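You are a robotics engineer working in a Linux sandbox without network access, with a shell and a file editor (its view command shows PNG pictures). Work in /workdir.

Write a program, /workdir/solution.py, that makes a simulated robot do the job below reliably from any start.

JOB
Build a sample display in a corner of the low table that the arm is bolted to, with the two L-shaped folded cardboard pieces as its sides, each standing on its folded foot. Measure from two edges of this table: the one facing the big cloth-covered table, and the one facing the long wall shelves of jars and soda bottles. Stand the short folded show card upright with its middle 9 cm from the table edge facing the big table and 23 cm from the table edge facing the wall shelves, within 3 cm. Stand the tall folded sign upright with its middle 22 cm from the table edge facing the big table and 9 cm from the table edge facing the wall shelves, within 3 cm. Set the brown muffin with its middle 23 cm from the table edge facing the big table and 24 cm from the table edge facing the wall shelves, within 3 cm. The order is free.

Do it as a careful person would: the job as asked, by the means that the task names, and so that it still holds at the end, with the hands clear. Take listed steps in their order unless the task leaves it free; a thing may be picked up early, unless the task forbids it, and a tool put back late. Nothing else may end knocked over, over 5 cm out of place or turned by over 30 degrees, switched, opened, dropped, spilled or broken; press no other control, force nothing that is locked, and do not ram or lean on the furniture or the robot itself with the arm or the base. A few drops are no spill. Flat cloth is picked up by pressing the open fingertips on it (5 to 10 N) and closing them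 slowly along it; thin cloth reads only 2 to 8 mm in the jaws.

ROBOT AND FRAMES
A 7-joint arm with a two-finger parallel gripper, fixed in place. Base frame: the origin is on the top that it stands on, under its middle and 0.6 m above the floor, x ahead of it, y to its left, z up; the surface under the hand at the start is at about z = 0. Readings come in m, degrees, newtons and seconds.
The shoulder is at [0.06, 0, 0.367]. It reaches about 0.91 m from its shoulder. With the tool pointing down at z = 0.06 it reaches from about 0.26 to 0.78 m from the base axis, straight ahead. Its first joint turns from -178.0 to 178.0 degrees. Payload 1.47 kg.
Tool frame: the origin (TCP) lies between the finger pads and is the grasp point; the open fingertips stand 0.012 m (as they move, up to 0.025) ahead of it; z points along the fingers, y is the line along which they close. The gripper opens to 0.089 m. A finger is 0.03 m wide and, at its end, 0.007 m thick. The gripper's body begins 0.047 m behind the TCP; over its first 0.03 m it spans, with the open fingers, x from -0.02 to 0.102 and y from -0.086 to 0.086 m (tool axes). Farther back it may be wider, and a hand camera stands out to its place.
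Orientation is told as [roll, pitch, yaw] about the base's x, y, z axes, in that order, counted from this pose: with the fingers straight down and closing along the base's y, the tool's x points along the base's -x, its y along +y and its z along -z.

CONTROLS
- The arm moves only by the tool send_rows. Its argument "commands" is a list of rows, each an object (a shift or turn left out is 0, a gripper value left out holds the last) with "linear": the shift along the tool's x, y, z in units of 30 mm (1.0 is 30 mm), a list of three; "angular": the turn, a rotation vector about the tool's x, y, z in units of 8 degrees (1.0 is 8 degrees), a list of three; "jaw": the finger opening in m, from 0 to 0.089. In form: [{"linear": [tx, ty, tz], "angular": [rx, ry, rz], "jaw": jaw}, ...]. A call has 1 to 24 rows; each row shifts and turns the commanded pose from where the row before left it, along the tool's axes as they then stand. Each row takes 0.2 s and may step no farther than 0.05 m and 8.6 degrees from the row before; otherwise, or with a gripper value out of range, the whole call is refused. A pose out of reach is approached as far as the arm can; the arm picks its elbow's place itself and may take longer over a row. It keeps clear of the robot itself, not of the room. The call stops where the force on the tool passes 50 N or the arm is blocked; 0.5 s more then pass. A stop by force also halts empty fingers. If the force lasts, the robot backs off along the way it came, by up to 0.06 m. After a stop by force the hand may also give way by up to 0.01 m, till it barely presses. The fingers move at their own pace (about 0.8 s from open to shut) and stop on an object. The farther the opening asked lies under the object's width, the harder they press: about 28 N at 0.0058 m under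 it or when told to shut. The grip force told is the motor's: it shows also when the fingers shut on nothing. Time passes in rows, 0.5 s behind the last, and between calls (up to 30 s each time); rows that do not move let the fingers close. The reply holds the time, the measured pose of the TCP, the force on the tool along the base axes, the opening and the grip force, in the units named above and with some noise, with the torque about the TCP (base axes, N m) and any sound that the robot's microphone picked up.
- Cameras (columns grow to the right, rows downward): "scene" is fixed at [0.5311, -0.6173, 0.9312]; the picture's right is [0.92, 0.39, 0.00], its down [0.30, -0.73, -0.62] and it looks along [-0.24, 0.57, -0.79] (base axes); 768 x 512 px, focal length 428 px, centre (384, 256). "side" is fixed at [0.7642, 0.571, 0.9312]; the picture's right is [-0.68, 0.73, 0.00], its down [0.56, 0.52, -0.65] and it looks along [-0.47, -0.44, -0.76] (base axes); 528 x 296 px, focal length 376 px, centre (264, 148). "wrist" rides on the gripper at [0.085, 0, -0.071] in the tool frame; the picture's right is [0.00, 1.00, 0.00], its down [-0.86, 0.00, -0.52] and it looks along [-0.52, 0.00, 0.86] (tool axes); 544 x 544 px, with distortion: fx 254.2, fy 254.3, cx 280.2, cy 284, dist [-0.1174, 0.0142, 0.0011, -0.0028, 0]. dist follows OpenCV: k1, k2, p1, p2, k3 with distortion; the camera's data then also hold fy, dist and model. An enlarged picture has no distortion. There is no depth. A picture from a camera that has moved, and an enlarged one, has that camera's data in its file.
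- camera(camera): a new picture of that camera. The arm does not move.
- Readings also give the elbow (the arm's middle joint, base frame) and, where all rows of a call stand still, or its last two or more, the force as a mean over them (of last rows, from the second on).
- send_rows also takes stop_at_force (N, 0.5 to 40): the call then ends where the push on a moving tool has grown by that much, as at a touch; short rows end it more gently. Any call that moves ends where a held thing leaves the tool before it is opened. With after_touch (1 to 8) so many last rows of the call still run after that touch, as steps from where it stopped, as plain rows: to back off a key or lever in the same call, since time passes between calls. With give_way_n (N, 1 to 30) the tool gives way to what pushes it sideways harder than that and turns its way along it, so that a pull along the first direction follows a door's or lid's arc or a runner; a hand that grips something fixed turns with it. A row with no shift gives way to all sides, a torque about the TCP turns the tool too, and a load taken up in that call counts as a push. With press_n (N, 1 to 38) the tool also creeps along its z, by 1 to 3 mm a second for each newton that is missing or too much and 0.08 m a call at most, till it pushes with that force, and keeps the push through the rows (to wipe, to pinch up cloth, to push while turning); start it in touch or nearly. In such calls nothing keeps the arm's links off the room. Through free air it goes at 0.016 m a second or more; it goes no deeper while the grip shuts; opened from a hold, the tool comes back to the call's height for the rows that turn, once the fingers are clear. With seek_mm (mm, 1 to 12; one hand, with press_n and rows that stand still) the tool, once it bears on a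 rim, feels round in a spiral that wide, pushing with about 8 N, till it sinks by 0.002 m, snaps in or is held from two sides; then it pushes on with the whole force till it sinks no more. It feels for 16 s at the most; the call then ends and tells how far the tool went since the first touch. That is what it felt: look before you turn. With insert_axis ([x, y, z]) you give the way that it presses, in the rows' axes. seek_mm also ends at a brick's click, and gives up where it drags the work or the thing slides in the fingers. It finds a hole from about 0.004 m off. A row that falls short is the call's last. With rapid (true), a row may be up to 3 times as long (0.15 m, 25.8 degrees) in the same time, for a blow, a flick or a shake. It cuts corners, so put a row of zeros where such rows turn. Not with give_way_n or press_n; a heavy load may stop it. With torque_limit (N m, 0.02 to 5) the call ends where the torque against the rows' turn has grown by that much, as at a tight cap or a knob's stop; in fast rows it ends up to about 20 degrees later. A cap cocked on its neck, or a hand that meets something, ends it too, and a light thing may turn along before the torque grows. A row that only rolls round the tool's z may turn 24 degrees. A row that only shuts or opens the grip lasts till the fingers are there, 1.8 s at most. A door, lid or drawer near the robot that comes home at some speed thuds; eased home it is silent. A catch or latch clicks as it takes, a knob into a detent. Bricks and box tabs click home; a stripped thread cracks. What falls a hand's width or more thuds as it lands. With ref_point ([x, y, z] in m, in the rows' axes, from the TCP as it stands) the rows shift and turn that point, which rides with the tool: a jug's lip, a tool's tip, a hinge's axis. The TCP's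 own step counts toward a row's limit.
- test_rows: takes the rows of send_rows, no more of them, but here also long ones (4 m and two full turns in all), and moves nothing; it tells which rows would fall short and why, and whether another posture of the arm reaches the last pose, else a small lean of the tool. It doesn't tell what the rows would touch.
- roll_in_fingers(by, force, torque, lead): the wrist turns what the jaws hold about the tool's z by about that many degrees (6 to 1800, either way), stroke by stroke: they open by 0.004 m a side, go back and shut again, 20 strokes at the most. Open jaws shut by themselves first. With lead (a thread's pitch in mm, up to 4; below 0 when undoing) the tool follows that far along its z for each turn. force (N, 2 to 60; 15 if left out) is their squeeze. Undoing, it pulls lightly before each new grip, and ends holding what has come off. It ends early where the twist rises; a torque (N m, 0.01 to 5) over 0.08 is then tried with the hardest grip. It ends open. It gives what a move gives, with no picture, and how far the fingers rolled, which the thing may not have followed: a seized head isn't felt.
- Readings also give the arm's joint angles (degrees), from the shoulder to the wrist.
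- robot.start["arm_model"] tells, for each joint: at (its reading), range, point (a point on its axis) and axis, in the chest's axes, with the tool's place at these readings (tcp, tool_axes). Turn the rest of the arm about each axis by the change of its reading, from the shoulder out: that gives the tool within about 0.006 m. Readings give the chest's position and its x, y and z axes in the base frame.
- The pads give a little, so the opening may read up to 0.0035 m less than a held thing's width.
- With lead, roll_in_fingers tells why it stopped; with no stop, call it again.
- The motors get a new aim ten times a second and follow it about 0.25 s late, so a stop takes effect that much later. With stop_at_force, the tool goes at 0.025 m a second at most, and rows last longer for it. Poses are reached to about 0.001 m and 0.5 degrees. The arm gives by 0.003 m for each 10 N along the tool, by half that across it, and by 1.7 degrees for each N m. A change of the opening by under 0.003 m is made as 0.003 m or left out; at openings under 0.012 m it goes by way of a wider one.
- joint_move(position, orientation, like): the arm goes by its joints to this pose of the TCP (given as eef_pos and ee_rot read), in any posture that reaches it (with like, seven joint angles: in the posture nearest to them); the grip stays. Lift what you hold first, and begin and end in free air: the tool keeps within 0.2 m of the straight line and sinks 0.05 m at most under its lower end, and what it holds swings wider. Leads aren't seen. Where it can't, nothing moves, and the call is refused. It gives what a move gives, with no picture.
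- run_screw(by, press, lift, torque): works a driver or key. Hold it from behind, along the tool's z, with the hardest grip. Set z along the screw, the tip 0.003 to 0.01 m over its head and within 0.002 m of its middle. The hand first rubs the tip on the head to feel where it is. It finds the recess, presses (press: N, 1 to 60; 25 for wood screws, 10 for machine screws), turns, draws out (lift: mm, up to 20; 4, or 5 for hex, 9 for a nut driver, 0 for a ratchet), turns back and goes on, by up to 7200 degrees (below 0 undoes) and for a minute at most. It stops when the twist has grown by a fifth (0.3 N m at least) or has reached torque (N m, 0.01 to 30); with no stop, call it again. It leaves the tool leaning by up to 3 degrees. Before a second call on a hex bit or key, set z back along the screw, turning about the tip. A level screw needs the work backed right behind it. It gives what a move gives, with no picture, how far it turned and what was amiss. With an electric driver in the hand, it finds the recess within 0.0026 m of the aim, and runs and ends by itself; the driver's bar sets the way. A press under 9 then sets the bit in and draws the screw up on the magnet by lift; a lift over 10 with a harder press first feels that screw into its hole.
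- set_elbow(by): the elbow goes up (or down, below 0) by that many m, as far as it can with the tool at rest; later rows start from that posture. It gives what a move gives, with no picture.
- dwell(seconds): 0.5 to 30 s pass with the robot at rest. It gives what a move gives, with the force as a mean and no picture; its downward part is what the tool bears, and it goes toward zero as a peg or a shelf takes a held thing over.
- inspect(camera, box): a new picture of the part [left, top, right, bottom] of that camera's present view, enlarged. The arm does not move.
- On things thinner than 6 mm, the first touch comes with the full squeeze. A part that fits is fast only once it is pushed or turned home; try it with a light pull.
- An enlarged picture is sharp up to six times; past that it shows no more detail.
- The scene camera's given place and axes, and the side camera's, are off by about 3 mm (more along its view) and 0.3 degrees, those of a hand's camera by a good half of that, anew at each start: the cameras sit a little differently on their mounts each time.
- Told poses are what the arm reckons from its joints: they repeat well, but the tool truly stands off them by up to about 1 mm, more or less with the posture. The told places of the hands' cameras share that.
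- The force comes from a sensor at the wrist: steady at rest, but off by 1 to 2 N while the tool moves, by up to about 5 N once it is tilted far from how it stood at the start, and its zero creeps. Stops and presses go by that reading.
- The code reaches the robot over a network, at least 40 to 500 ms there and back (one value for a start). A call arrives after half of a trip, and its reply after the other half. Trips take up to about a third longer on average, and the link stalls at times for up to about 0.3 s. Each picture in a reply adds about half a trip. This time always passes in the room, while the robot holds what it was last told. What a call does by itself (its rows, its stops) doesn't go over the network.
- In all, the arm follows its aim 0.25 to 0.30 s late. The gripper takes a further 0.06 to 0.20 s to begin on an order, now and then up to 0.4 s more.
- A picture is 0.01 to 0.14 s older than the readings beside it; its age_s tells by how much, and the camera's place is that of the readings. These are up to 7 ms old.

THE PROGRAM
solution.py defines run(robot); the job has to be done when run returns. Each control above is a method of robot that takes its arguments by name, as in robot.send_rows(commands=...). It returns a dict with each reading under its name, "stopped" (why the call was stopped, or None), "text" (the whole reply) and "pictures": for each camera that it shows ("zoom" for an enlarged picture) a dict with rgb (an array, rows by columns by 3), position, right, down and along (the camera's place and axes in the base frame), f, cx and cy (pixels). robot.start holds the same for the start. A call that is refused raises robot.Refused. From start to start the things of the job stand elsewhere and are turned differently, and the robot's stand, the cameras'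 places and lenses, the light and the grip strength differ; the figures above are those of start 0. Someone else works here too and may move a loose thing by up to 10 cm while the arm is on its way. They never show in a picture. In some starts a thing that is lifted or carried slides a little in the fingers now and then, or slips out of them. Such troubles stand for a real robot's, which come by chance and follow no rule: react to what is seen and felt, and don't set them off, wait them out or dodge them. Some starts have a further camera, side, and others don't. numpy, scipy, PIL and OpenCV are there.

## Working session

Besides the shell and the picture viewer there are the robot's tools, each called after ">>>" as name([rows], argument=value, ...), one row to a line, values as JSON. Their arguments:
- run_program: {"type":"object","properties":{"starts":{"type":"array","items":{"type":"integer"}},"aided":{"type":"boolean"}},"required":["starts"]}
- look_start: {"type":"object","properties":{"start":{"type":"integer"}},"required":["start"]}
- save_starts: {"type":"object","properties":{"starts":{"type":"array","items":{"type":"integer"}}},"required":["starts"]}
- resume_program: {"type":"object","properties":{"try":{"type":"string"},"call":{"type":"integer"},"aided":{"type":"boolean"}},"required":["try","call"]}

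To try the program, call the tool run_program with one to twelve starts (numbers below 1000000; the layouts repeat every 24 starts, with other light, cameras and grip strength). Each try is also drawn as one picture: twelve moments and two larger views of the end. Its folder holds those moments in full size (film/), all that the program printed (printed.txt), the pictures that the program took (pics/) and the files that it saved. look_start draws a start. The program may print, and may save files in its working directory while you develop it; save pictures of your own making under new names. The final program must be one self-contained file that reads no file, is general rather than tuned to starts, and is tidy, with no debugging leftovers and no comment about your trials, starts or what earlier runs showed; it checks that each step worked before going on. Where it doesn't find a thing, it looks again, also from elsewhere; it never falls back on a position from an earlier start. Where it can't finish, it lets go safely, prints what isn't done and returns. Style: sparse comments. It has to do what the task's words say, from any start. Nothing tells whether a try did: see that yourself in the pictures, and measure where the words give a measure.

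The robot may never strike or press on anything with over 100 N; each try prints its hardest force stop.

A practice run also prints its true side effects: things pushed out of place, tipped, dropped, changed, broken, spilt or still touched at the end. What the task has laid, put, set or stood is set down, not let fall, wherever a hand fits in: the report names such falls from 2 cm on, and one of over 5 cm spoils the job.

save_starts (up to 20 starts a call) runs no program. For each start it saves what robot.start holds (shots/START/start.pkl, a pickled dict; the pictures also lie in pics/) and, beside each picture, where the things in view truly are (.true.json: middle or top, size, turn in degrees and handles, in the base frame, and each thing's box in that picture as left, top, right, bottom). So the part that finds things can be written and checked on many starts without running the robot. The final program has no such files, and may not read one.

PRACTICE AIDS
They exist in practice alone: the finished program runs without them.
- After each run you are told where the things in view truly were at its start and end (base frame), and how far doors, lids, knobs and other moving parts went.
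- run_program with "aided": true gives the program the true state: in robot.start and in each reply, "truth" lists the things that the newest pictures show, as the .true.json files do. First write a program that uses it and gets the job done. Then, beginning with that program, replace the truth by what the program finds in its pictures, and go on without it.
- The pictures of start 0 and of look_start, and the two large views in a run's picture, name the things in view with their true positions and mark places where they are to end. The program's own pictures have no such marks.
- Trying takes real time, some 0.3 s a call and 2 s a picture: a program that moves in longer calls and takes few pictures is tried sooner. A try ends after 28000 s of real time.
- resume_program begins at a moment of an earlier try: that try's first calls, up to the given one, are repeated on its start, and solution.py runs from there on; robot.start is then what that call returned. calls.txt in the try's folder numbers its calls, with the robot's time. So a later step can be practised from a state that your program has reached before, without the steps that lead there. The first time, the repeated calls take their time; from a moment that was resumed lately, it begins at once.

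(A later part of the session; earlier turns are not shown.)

```bash
cd /workdir/dev && cat b_see.py c_plan.py
```

```text
# ---------------------------------------------------------------- pictures

class View:
    """One picture, undistorted, with what its pixels say about cloth and things."""

    def __init__(self, name, picture, reading):
        rgb = np.ascontiguousarray(picture["rgb"][..., :3])
        self.position = np.array(picture["position"], float)
        self.axes = np.array([picture["right"], picture["down"], picture["along"]], float)
        self.f = float(picture["f"])
        self.centre = np.array([picture["cx"], picture["cy"]], float) - 0.5
        self.seen = np.ones(rgb.shape[:2], bool)
        if picture.get("dist") is not None:
            rgb = self._undistort(rgb, picture)
        self.rgb = cv2.GaussianBlur(rgb.astype(np.float32), (0, 0), 0.7)
        red, green, blue = cv2.split(self.rgb)
        self.teal = np.clip(np.minimum(green, blue) - red, 0, None)
        self.tint = self.teal / (np.minimum(green, blue) + 8)
        self.robot = self._robot_mask(name, reading)
        self.evidence = {}

    def _undistort(self, rgb, picture, grow=1.3):
        def lens(fy):
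            return np.array([[self.f, 0, self.centre[0]], [0, fy, self.centre[1]], [0, 0, 1]])
        h, w = rgb.shape[:2]
        old = lens(picture.get("fy", self.f))
        self.centre = self.centre * grow
        mx, my = cv2.initUndistortRectifyMap(old, np.array(picture["dist"], float), None, lens(self.f),
                                             (int(w * grow), int(h * grow)), cv2.CV_32F)
        self.seen = (mx > 1) & (mx < w - 2) & (my > 1) & (my < h - 2)
        return cv2.remap(rgb, mx, my, cv2.INTER_LINEAR, borderMode=cv2.BORDER_REPLICATE)

    def _robot_mask(self, name, reading):
        tool, jaw = tool_pose(reading), reading["gripper_width"]
        parts = [box(*PLATE), rings([(0.125, 0), (0.125, PLATE[2][0])])]
        balls = STAND_BALLS
        if name == "wrist":
            self.seen &= ~self.cover([moved(tool, box((-0.024, 0.024), (-0.055, 0.055), (-0.08, -0.045)))])
            for s in (-1, 1):
                reach = 0.027 - 0.013 * (jaw / OPEN) ** 2
                pad = box((-0.017, 0.017), (s * (jaw / 2 - 0.001), s * (jaw / 2 + 0.013)), (reach, -0.04))
                link = box((-0.017, 0.017), (s * jaw / 2, s * (jaw / 2 + 0.024)), (-0.015,))
                link = np.vstack([link, box((-0.015, 0.015), (s * 0.01, s * 0.09), (-0.055, -0.075))])
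                parts += [moved(tool, pad), moved(tool, link)]
        else:
            hand, elbow = hand_balls(jaw), np.array(reading["elbow"])
            hand[:, :3] = moved(tool, hand[:, :3])
            wrist = moved(tool, np.array([0, 0, -0.25]))
            balls = np.vstack([balls, hand, chain(SHOULDER, elbow, 0.11, 6), chain(elbow, wrist, 0.11, 8)])
        mask = self.cover(parts).astype(np.uint8)
        for ball in balls:
            depth = (ball[:3] - self.position) @ self.axes[2]
            if depth > 2 * ball[3]:
                u, v = self.pixel(ball[:3])
                cv2.circle(mask, (int(u), int(v)), int(1.1 * self.f * ball[3] / depth), 1, -1)
        return cv2.dilate(mask, np.ones((5, 5), np.uint8)) > 0

    def pixel(self, points):
        q = (points - self.position) @ self.axes.T
        return np.clip(self.centre + self.f * q[..., :2] / np.maximum(q[..., 2:], 0.003), -2e4, 2e4)

    def sample(self, image, points, outside=0.0):
        uv = self.pixel(points).astype(np.float32)
        rows = uv.reshape(-1, uv.shape[-2], 2)
        values = cv2.remap(image, rows, None, cv2.INTER_LINEAR, borderValue=(outside,) * 4)
        return values.reshape(uv.shape[:-1] + image.shape[2:])

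    def where_seen(self, image):
        return np.where(self.seen & ~self.robot, image, np.nan).astype(np.float32)

    def _in_front(self, corners):
        """A convex part, cut off just ahead of the lens."""
        depth = (corners - self.position) @ self.axes[2] - 0.015
        ahead = depth > 0
        if ahead.all():
            return corners
        share = depth[ahead, None] / (depth[ahead, None] - depth[~ahead])
        cuts = corners[ahead, None] + share[..., None] * (corners[~ahead] - corners[ahead, None])
        return np.vstack([corners[ahead], cuts.reshape(-1, 3)])

    def outline(self, parts):
        """The pixels that convex parts cover, as a window of the picture and a mask in it."""
        corners = [self.pixel(p) for p in map(self._in_front, parts) if len(p)]
        if not corners:
            return np.s_[:0, :0], np.zeros((0, 0), bool)
        size = self.seen.shape[::-1]
        low = np.clip(np.vstack(corners).min(0), 0, size).astype(int)
        high = np.clip(np.vstack(corners).max(0) + 2, 0, size).astype(int)
        mask = np.zeros((high - low)[::-1], np.uint8)
        if mask.size:
            for c in corners:
                cv2.fillConvexPoly(mask, cv2.convexHull(np.round((c - low) * 8).astype(np.int32)), 1, shift=3)
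        return np.s_[low[1]:high[1], low[0]:high[0]], mask.view(bool)

    def cover(self, parts):
        window, mask = self.outline(parts)
        full = np.zeros_like(self.seen)
        full[window] = mask
        return full

    def read(self, table):
        """Rate each pixel for each kind of thing: -1 on bare cloth, +1 where it stands out from it."""
        self.on_table = table.cover(self) & self.seen & ~self.robot
        cloth = self.on_table & (self.tint > 0.45)
        if cloth.sum() < 500:
            cloth = self.tint >= np.percentile(self.tint, 98)
        tint, light = np.median(self.tint[cloth]), np.median(self.rgb[cloth].max(1))
        red, green, blue = cv2.split(self.rgb / light)
        bright = np.maximum(np.maximum(red, green), blue)
        self.cloth = ramp(self.tint / tint, 0.62, 0.86) * ramp(bright, 0.25, 0.4) * self.seen
        other = (1 - self.cloth) * np.where(self.on_table, 1.0, 0.0)
        brown = ramp(bright, 0.62, 0.48) * ramp(self.tint / tint, 0.55, 0.35)
        warm = ramp((red - blue) / (red + 0.05), 0.15, 0.35) * ramp(red, 0.3, 0.45)
        clear = self.seen & ~self.robot
        self.evidence = {"sign": other - self.cloth, "card": other - self.cloth,
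                         "muffin": brown * self.on_table - np.maximum(self.cloth, 0.5 * (1 - brown) * clear),
                         "apple": warm * clear - self.cloth}
        self.evidence = {name: e.astype(np.float32) for name, e in self.evidence.items()}
        self.clear = clear.astype(np.float32)
        self.light = light
        self.weight = (100 * np.clip(np.linalg.norm(self.position - at_height(table.centre)), 0.4, 0.85) / self.f) ** 2
        return self


def ramp(x, zero, one):
    return np.clip((x - zero) / (one - zero), 0, 1)


# ---------------------------------------------------------------- the table

@dataclass
class Table:
    """Side 0 faces the big table; seen from above, the shelves are a quarter turn clockwise, at side 1."""
    yaw: float
    reach: np.ndarray

    @property
    def normals(self):
        return unit(self.yaw - np.arange(4) * np.pi / 2)

    @property
    def centre(self):
        return (self.reach[:2] - self.reach[2:]) / 2 @ self.normals[:2]

    def inset(self, xy):
        return self.reach - xy @ self.normals.T

    def point(self, from_big_table, from_shelves):
        return (self.reach[:2] - [from_big_table, from_shelves]) @ self.normals[:2]

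    def cover(self, view):
        v, u = np.indices(view.seen.shape)
        rays = np.stack([(u - view.centre[0]) / view.f, (v - view.centre[1]) / view.f, np.ones(u.shape)], -1)
        rays = rays @ view.axes
        hits = view.position[:2] + rays[..., :2] * view.position[2] / np.maximum(-rays[..., 2:], 1e-6)
        return self.inset(hits).min(-1) > 0.006


def rough_table(views):
    """The square that best fits the outline of the bright cloth."""
    cell, half, n = 0.01, int(TABLE_SIZE.mean() / 0.02), 100
    ticks = np.arange(-n, n + 1) * cell
    grid = at_height(np.stack(np.meshgrid(ticks, ticks), -1))
    maps = np.array([v.sample(v.where_seen(v.teal / (np.percentile(v.teal, 95) + 1)), grid, np.nan) for v in views])
    count = np.maximum(np.isfinite(maps).sum(0), 1)
    gy, gx = (np.clip(np.nan_to_num(np.gradient(maps, axis=k)), -0.2, 0.2).sum(0) / np.sqrt(count) for k in (1, 2))
    cloth = np.nansum(np.minimum(maps, 0.7), 0) / count
    fits = []
    for yaw in np.radians(np.arange(0, 90, 1.5)):
        turn = cv2.getRotationMatrix2D((n, n), np.degrees(yaw), 1)
        (c, s), side = unit(yaw), 2 * half + 1
        fill, du, dv = (cv2.warpAffine(m, turn, cloth.shape) for m in (cloth, gx * c + gy * s, gy * c - gx * s))
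        score = cv2.blur(fill, (side, side))
        for step, axis in ((cv2.blur(du, (1, side)), 1), (cv2.blur(dv, (side, 1)), 0)):
            for sign in (1, -1):
                edge = ndimage.maximum_filter1d(np.sqrt(np.clip(sign * step, 0, None)), 3, axis)
                score += np.roll(edge, sign * half, axis)
        score = score[n - half:n + half, n - half:n + half]
        j, i = np.unravel_index(score.argmax(), score.shape)
        fits.append((score[j, i], yaw, (i - half) * cell, (j - half) * cell))
    _, yaw, u, v = max(fits)
    return Table(yaw, np.array([u, -v, -u, v]) + TABLE_SIZE.mean() / 2)


def find_table(views):
    """Measure the edges and tell which one faces the big table; None if that is not clear."""
    rough = rough_table(views)
    middle, half = rough.centre, TABLE_SIZE.mean() / 2
    along, across = np.linspace(-0.33, 0.33, 67), np.arange(-0.04, 0.0405, 0.001)
    teal = [v.where_seen(v.teal / (np.percentile(v.teal, 95) + 1)) for v in views]

    def strip(normal, depths):
        return at_height(middle + depths[:, None, None] * normal + along[:, None] * [-normal[1], normal[0]])

    fits = []
    for yaw in rough.yaw + np.radians(np.arange(-2.5, 2.6, 0.25)):
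        drops = []
        for normal in Table(yaw, rough.reach).normals:
            values = np.array([v.sample(t, strip(normal, half + across), np.nan) for v, t in zip(views, teal)])
            drops.append(np.clip(np.nan_to_num(values[:, :-6] - values[:, 6:]), -0.3, 0.3).mean((0, 2)))
        fits.append((np.max(drops, 1).sum(), yaw, np.max(drops, 1), across[3:-3][np.argmax(drops, 1)]))
    _, yaw, strength, offsets = max(fits, key=lambda fit: fit[0])
    normals = Table(yaw, rough.reach).normals
    reach = normals @ middle + half + offsets
    beyond = []
    for normal in normals:
        points = strip(normal, np.linspace(0.55, 0.75, 8))
        values = np.array([v.sample(v.where_seen(v.tint > 0.5), points, np.nan) for v in views])
        beyond.append(np.nansum(values) / (np.isfinite(values).sum() + 100))
    first, second = np.argsort(beyond)[::-1][:2]
    if beyond[first] < 0.1 + 2 * beyond[second] or np.roll(strength, -first)[:2].min() < 0.04:
        return None
    near = np.roll(reach, -first)[:2] - CLOTH_OVERHANG
    return Table(yaw - first * np.pi / 2, np.concatenate([near, TABLE_SIZE - near]))


# ---------------------------------------------------------------- the things

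class Finder:
    """Fits one thing's outline to several views, leaving out pixels that other things account for."""

    def __init__(self, name, views, others):
        self.shape, self.views, self.evidence = SHAPES[name], views, []
        for view in views:
            evidence = view.evidence[name].copy()
            for other, pose in others.items():
                if other != name:
                    taken = view.cover([moved(pose, p) for p in SHAPES[other].parts])
                    taken = cv2.dilate(taken.astype(np.uint8), np.ones((5, 5), np.uint8)) > 0
                    evidence[taken] = -view.cloth[taken]
            self.evidence.append(evidence)

    def score(self, pose):
        """Roughly the area in square centimetres that speaks for this pose, summed over the views."""
        parts = [moved(pose, p) for p in self.shape.parts]
        total = 0.0
        for view, evidence in zip(self.views, self.evidence):
            window, mask = view.outline(parts)
            edges = self._edge_length(view, pose)[0] if self.shape.folded else 0.0
            total += (evidence[window][mask].sum() + 4 * edges) * view.weight
        return total

    def _edge_length(self, view, pose):
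        """How many pixels of the piece's edges lie on a change of colour, and how many there are."""
        ends = view.pixel(moved(pose, self.shape.edges))
        run = ends[:, 1] - ends[:, 0]
        length = np.linalg.norm(run, axis=1) + 1e-6
        normal = (1.5 * run[:, ::-1] * [1, -1] / length[:, None])[:, None]
        line = ends[:, :1] + np.linspace(0.04, 0.96, 20)[:, None] * run[:, None]
        left, right = (cv2.remap(view.rgb, (line + s * normal).astype(np.float32), None, cv2.INTER_LINEAR)
                       for s in (1, -1))
        clear = cv2.remap(view.clear, line.astype(np.float32), None, cv2.INTER_NEAREST)
        change = np.tanh(np.abs(left - right).max(-1) / (0.25 * view.light))
        length = np.minimum(length, 500)
        return (change * clear).mean(1) @ length, length.sum()

    def climb(self, pose_of, steps, rounds):
        """Pattern search over the parameters of pose_of, halving the steps in each round."""
        n = len(steps)
        moves = [m for m in itertools.product((0, 1, -1), repeat=n) if 0 < np.abs(m).sum() <= 2]
        x, best = np.zeros(n), self.score(pose_of(*np.zeros(n)))
        for k in range(rounds):
            for _ in range(8):
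                start = x
                for move in moves:
                    trial = x + np.multiply(move, steps) / 2 ** k
                    score = self.score(pose_of(*trial))
                    if score > best:
                        x, best = trial, score
                if x is start:
                    break
        return best, x

    def refine(self, pose, step=0.004, rounds=4):
        def nudged(x, y, turn=0.0):
            return frame(pose[:2, 3] + (x, y), heading(pose) + turn)
        score, change = self.climb(nudged, [step, step, 15 * step][:3 if self.shape.folded else 2], rounds)
        return score, nudged(*change)

    def search(self, table):
        """The best standing pose anywhere on the table, after its score."""
        cell, rise, pad = 0.006, 0.015, 16
        ticks = np.arange(-92 - pad, 93 + pad) * cell
        grid = table.centre + np.stack(np.meshgrid(ticks, ticks), -1)
        points = self.shape.points * [0.85, 0.95, 0.97]
        volume = np.array([sum(v.sample(e, at_height(grid, z)) for v, e in zip(self.views, self.evidence))
                           for z in np.arange(0, self.shape.height + rise, rise)])
        n = len(ticks) - 2 * pad
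        grid = grid[pad:-pad, pad:-pad]
        yaws = np.radians(np.arange(0, 360, 10)) if self.shape.folded else [0.0]
        votes = np.zeros((len(yaws), n, n), np.float32)
        for vote, yaw in zip(votes, yaws):
            cells = np.round(moved(frame(yaw=yaw), points) / [cell, cell, rise]).astype(int) + [pad, pad, 0]
            for i, j, k in cells:
                vote += volume[k, j:j + n, i:i + n] * (1 if k else 2)
        votes[:, table.inset(grid).min(-1) < 0] = -np.inf
        peaks = np.argwhere((votes == ndimage.maximum_filter(votes, 5, mode="wrap")) & np.isfinite(votes))
        peaks = peaks[np.argsort(-votes[tuple(peaks.T)])[:40]]
        poses = sorted((frame(grid[j, i], yaws[k]) for k, j, i in peaks), key=self.score, reverse=True)
        rough = [self.refine(pose, 0.008, 2) for pose in poses[:5]]
        return self.refine(max(rough, key=lambda fit: fit[0])[1], 0.002, 2)

    def support(self, pose):
        """Per view, the shares of the outline that speak for the thing and that show bare cloth."""
        shares = []
        for view, evidence in zip(self.views, self.evidence):
            window, mask = view.outline([moved(pose, p) for p in self.shape.parts])
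            rim = 2 * max(round(0.003 * view.f / np.linalg.norm(pose[:3, 3] - view.position)), 1) + 1
            inner = cv2.erode(mask.astype(np.uint8), np.ones((rim, rim), np.uint8)) > 0 if mask.size else mask
            size = inner.sum() + 60
            shown = (evidence[window][inner] > 0.5).sum() / size
            if self.shape.folded:
                sharp, length = self._edge_length(view, pose)
                shown = (shown + sharp / length) / 2
            shares.append((shown, view.cloth[window][inner].sum() / size))
        return np.array(shares).T

    def gone_from(self, pose):
        nudges = 0.005 * np.array([(0, 0), (1, 0), (-1, 0), (0, 1), (0, -1)])
        return all(self.support(frame(nudge) @ pose)[1].max() > 0.28 for nudge in nudges)


def find_things(views, table):
    """Poses of the things that the views clearly show standing on the table."""
    readings = []
    for order in (("sign", "card"), ("card", "sign")):
        total, poses = 0.0, {}
        for name in order:
            score, poses[name] = Finder(name, views, poses).search(table)
            total += score
        readings.append((total, poses))
    poses = max(readings, key=lambda reading: reading[0])[1]
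    for name in ("muffin", "apple"):
        poses[name] = Finder(name, views, poses).search(table)[1]
    found = {}
    for name, pose in poses.items():
        shown, bare = Finder(name, views, poses).support(pose)
        if (shown > 0.2).sum() >= 2 and np.sort(bare)[-2] < 0.12 and bare.max() < 0.35:
            found[name] = pose
    return found


# ---------------------------------------------------------------- planning

LIFT = 0.015
TRAVEL_Z = 0.48
TIGHT, ROOMY = 0.008, 0.05
MUFFIN_JAW, BOARD_JAW = 0.084, 0.055


def frames(places, z=0.0):
    """Poses for rows of (x, y, yaw)."""
    m = np.tile(np.eye(4), (len(places), 1, 1))
    m[:, :2, 0], m[:, :2, 1] = unit(places[:, 2]), unit(places[:, 2] + np.pi / 2)
    m[:, :3, 3] = at_height(places[:, :2], z)
    return m


def place_of(pose):
    return np.array([*pose[:2, 3], heading(pose)])


def spread(poses, points):
    return points @ poses[:, :3, :3].transpose(0, 2, 1) + poses[:, None, :3, 3]


def discomfort(room):
    return np.where(room < TIGHT, np.inf, (np.clip(ROOMY - room, 0, None) / 0.015) ** 2)


def grips(name):
    """Ways to hold a thing: the tool's pose in the thing's frame, and a cost."""
    shape = SHAPES[name]
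    if not shape.folded:
        return [(frame((0, 0, 0.031 + 0.01 * abs(np.sin(tilt))), pitch=tilt) @ DOWN, 8 * abs(tilt))
                for tilt in np.radians([0, -12, -24, -32, 12])]
    panel = frame((0, BOARD / 2 - FOOT / 2, 0), roll=-LEAN)
    return [(panel @ frame((0, 0, shape.height / np.cos(LEAN) - 0.027), side, tilt) @ DOWN, 12 * abs(tilt))
            for side in (0, np.pi) for tilt in np.radians([0, -15, 15])]


def jaw_for(name):
    return BOARD_JAW if SHAPES[name].folded else MUFFIN_JAW


def arm_layout(tools):
    """With the elbow up: the wrist, the elbow, the arm's bearing and the last joint's turn."""
    axis = tools[:, :3, 2]
    joint = tools[:, :3, 3] - 0.247 * axis
    bearing = np.arctan2(joint[:, 1] - SHOULDER[1], joint[:, 0] - SHOULDER[0])
    out = at_height(unit(bearing))
    offset = out - axis * (out * axis).sum(1, keepdims=True)
    wrist = joint - 0.076 * offset / np.linalg.norm(offset, axis=1, keepdims=True)
    upper, fore = 0.298, 0.351
    span = np.linalg.norm(wrist - SHOULDER, axis=1)
    rise = np.arctan2(wrist[:, 2] - SHOULDER[2], ((wrist - SHOULDER) * out).sum(1))
    rise += np.arccos(np.clip((span ** 2 + upper ** 2 - fore ** 2) / (2 * span * upper), -1, 1))
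    elbow = SHOULDER + upper * (out * np.cos(rise)[:, None] + np.outer(np.sin(rise), [0, 0, 1]))
    return wrist, elbow, bearing, wrap(bearing - np.arctan2(tools[:, 1, 0], tools[:, 0, 0]))


def way_down(grasps):
    """Tool poses at travel height, over the things, just clear of the thing, and on it."""
    def raised(z, nearest, farthest):
        m = hover.copy()
        out = m[:, :2, 3] - SHOULDER[:2]
        radius = np.linalg.norm(out, axis=1, keepdims=True)
        m[:, :2, 3] = SHOULDER[:2] + out / radius * np.clip(radius, nearest, farthest)
        m[:, 2, 3] = np.maximum(z, m[:, 2, 3])
        return m
    hover = grasps @ frame((0, 0, -0.07))
    return np.stack([raised(TRAVEL_Z, 0.31, 0.48), raised(0.36, 0.24, 0.6), hover, grasps], 1)


class Room:
    """How far the arm, and what it carries, stay from other things and from the arm's own limits."""

    def __init__(self, table, poses):
        def solid(pose, corners, radius=0.0):
            low, high = np.min(corners, 0), np.max(corners, 0)
            return np.linalg.inv(pose @ frame((low + high) / 2)), (high - low) / 2, radius

        self.table = table
        self.stand = [solid(np.eye(4), box(*PLATE)), solid(np.eye(4), [(0, 0, 0)], 0.125),
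                      solid(np.eye(4), [(*SHOULDER[:2], 0.1), SHOULDER], 0.06),
                      solid(np.eye(4), [(*POLE, 0.1), (*POLE, 1.0)], 0.04)]
        big_table = box((0.09, 1.0), (-1.2, 1.2), (-0.6, 0.41))
        self.others = [solid(frame(table.point(0, 0), table.yaw), big_table)]
        for name, pose in poses.items():
            shape = SHAPES[name]
            if shape.folded:
                panel = box((-shape.width / 2, shape.width / 2), (0, BOARD), (0, shape.height / np.cos(LEAN)))
                self.others += [solid(pose, shape.parts[0]), solid(pose @ frame((0, -FOOT / 2), roll=-LEAN), panel)]
            else:
                self.others.append(solid(pose, [(0, 0, shape.height / 2)], shape.width / 2))

    @staticmethod
    def _gap(solids, points, radii):
        points = points.astype(np.float32)
        gap = np.full(len(points), ROOMY)
        middle = points.mean(1)
        extent = (np.linalg.norm(points - middle[:, None], axis=2) + radii).max(1)
        for inverse, half, radius in solids:
            def distance(p):
                local = np.maximum(np.abs(moved(inverse.astype(np.float32), p)) - half.astype(np.float32), 0)
                return np.sqrt(np.einsum("...i,...i", local, local)) - radius
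            near = distance(middle) - extent < ROOMY
            if near.any():
                gap[near] = np.minimum(gap[near], (distance(points[near]) - radii).min(1))
        return gap

    def for_arm(self, tools, jaw):
        hand = hand_balls(jaw)
        wrist, elbow, bearing, twist = arm_layout(tools)
        forearm = wrist[:, None] + np.linspace(0, 0.8, 5)[:, None] * (elbow - wrist)[:, None]
        span = np.linalg.norm(wrist - SHOULDER, axis=1)
        radial = ((wrist - SHOULDER)[:, :2] * unit(bearing)).sum(1)
        return np.min([self._gap(self.stand + self.others, spread(tools, hand[:, :3]), hand[:, 3]),
                       self._gap(self.others, forearm, 0.085),
                       span - 0.15, 0.64 - span, radial - 0.085, 0.1 * (np.radians(160) - np.abs(twist))], 0)

    def for_thing(self, name, places, z=0.0):
        points = spread(frames(places, z), SHAPES[name].points)
        return np.minimum(self._gap(self.stand + self.others, points, 0.0),
                          self.table.inset(places[:, :2]).min(1) - 0.015)

    def for_visit(self, name, grip, places):
        """The least room on the way down to the thing, for each of its places."""
        way = way_down(frames(places) @ grip)
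        tools = np.concatenate([way[:, :-1] + t * np.diff(way, axis=1) for t in np.linspace(0.2, 1, 5)], 1)
        return self.for_arm(tools.reshape(-1, 4, 4), jaw_for(name)).reshape(len(places), -1).min(1)

    def for_carry(self, name, grip, places):
        jaw = BOARD if SHAPES[name].folded else SHAPES[name].width
        return np.minimum(self.for_arm(frames(places, LIFT) @ grip, jaw), self.for_thing(name, places, LIFT))


def path_length(places):
    return np.linalg.norm(np.diff(places, axis=0) * [1, 1, 0.08], axis=1)


def subdivide(places, step):
    at = np.concatenate([[0], np.cumsum(path_length(places) + 1e-9)])
    marks = np.linspace(0, at[-1], int(at[-1] / step) + 2)
    return np.column_stack([np.interp(marks, at, column) for column in places.T])


def carry_path(room, name, grip, start, end):
    """Places (x, y, yaw) that take the thing low over the table, round the others; None if there are none."""
    cell, turns, table = 0.02, 24, room.table
    inset = table.inset(start[:2])
    ticks = [np.arange(-int(inset[k + 2] / cell) - 1, int(inset[k] / cell) + 2) for k in (0, 1)] + [np.arange(turns)]
    index = np.stack(np.meshgrid(*ticks, indexing="ij"), -1).reshape(-1, 3)
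    places = start + np.column_stack([index[:, :2] * cell @ table.normals[:2], index[:, 2] * 2 * np.pi / turns])
    first = np.abs(index).sum(1).argmin()
    last = (np.linalg.norm(places[:, :2] - end[:2], axis=1) + np.abs(wrap(places[:, 2] - end[2]))).argmin()
    cost = 1 + discomfort(room.for_carry(name, grip, places))
    cost[[first, last]] = 1 + discomfort(TIGHT)
    ids = np.arange(len(places)).reshape([len(t) for t in ticks])
    links = []
    for step in itertools.product((0, 1, -1), repeat=3):
        if step > (0, 0, 0):
            a, b = ids.ravel(), np.roll(ids, step, (0, 1, 2)).ravel()
            weight = (cost[a] + cost[b]) / 2 * np.linalg.norm(np.multiply(step, [cell, cell, 0.16 * np.pi / turns]))
            links.append(np.column_stack([weight, a, b])[np.isfinite(weight)])
    weight, a, b = np.vstack(links).T
    graph = sparse.csr_matrix((weight, (a.astype(int), b.astype(int))), (ids.size,) * 2)
    total, before = dijkstra(graph, directed=False, indices=last, return_predecessors=True)
    if not np.isfinite(total[first]):
        return None
    route = [first]
    while route[-1] != last:
        route.append(before[route[-1]])
    route = np.vstack([start, places[route[1:-1]], end])
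    route[:, 2] = np.unwrap(route[:, 2])

    def toll(section):
        fine = subdivide(section, 0.006)
        gaps = room.for_carry(name, grip, fine)
        return (1 + discomfort(np.maximum(gaps, TIGHT))).mean() * path_length(fine).sum(), gaps.min()

    keep = [0]
    while keep[-1] < len(route) - 1:
        i = keep[-1]
        for j in range(len(route) - 1, i, -1):
            (straight, straight_gap), (bent, bent_gap) = toll(route[[i, j]]), toll(route[i:j + 1])
            if j == i + 1 or (straight <= 1.03 * bent and straight_gap > bent_gap - 0.002):
                keep.append(j)
                break
    return route[keep]


@dataclass
class Move:
    cost: float
    name: str
    grip: np.ndarray
    start: np.ndarray
    end: np.ndarray
    path: np.ndarray = None


def goal_place(table, name):
    """Each piece stands along its table edge, with the print toward the muffin and the foot outward."""
    yaw = table.yaw + {"sign": np.pi, "card": -np.pi / 2, "muffin": 0.0}[name]
    return np.array([*table.point(*GOALS[name]), yaw])


def move_options(table, poses, name, end):
    """The ways to take a thing and to set it at end, best first, judged by the room at both ends."""
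    room = Room(table, {n: p for n, p in poses.items() if n != name})
    turns = np.outer([0.0] if SHAPES[name].folded else np.radians(np.arange(0, 360, 10)), [0, 0, 1])
    starts, ends = place_of(poses[name]) + turns, end + turns
    landing = discomfort(room.for_thing(name, end[None]))[0]
    options = []
    for grip, cost in grips(name) if np.isfinite(landing) else []:
        take, leave = (discomfort(room.for_visit(name, grip, p)) for p in (starts, ends))
        twist = [arm_layout(frames(p) @ grip)[3] for p in (starts, ends)]
        pairs = (take + 0.3 * np.abs(twist[0]))[:, None] + leave + 0.4 * np.abs(twist[0][:, None] - twist[1])
        i, j = np.unravel_index(pairs.argmin(), pairs.shape)
        if np.isfinite(pairs[i, j]):
            options.append(Move(cost + landing + pairs[i, j], name, grip, starts[i], ends[j]))
    return sorted(options, key=lambda move: move.cost)


def after(poses, move):
    return {**poses, move.name: frames(move.end[None])[0]}


def openings(table, poses, todo):
    """Moves of a thing to its goal, each after the cost of the best order that begins with it."""
    for name in todo:
        options = move_options(table, poses, name, goal_place(table, name))
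        if options:
            rest = best_order(table, after(poses, options[0]), [n for n in todo if n != name])
            yield from ((move.cost + rest, move) for move in options)


def best_order(table, poses, todo):
    return min((cost for cost, _ in openings(table, poses, todo)), default=np.inf) if todo else 0.0


def detours(table, poses, todo):
    """Moves that set a thing aside, each after the cost of the best order that follows."""
    ticks = np.arange(0.1, 0.65, 0.12)
    for name, spot in itertools.product([n for n in GOALS if n in poses], itertools.product(ticks, ticks)):
        options = move_options(table, poses, name, np.array([*table.point(*spot), heading(poses[name])]))
        if options and options[0].cost < 12 and path_length([options[0].start, options[0].end])[0] > 0.08:
            rest = best_order(table, after(poses, options[0]), sorted({name, *todo}))
            yield options[0].cost + rest + 10 * (name not in todo), options[0]


def with_paths(table, poses, candidates):
    for cost, move in sorted(candidates, key=lambda candidate: candidate[0])[:12]:
        if np.isfinite(cost):
            room = Room(table, {n: p for n, p in poses.items() if n != move.name})
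            move.path = carry_path(room, move.name, move.grip, move.start, move.end)
            if move.path is not None:
                yield move


def plan_moves(table, poses, todo):
    """Yield first moves: those of the roomiest orders, then detours that clear the way for another thing."""
    yield from with_paths(table, poses, openings(table, poses, todo))
    for move in with_paths(table, poses, detours(table, poses, todo)):
        cleared = after(poses, move)
        if any(with_paths(table, cleared, openings(table, cleared, [n for n in todo if n != move.name]))):
            yield move
```

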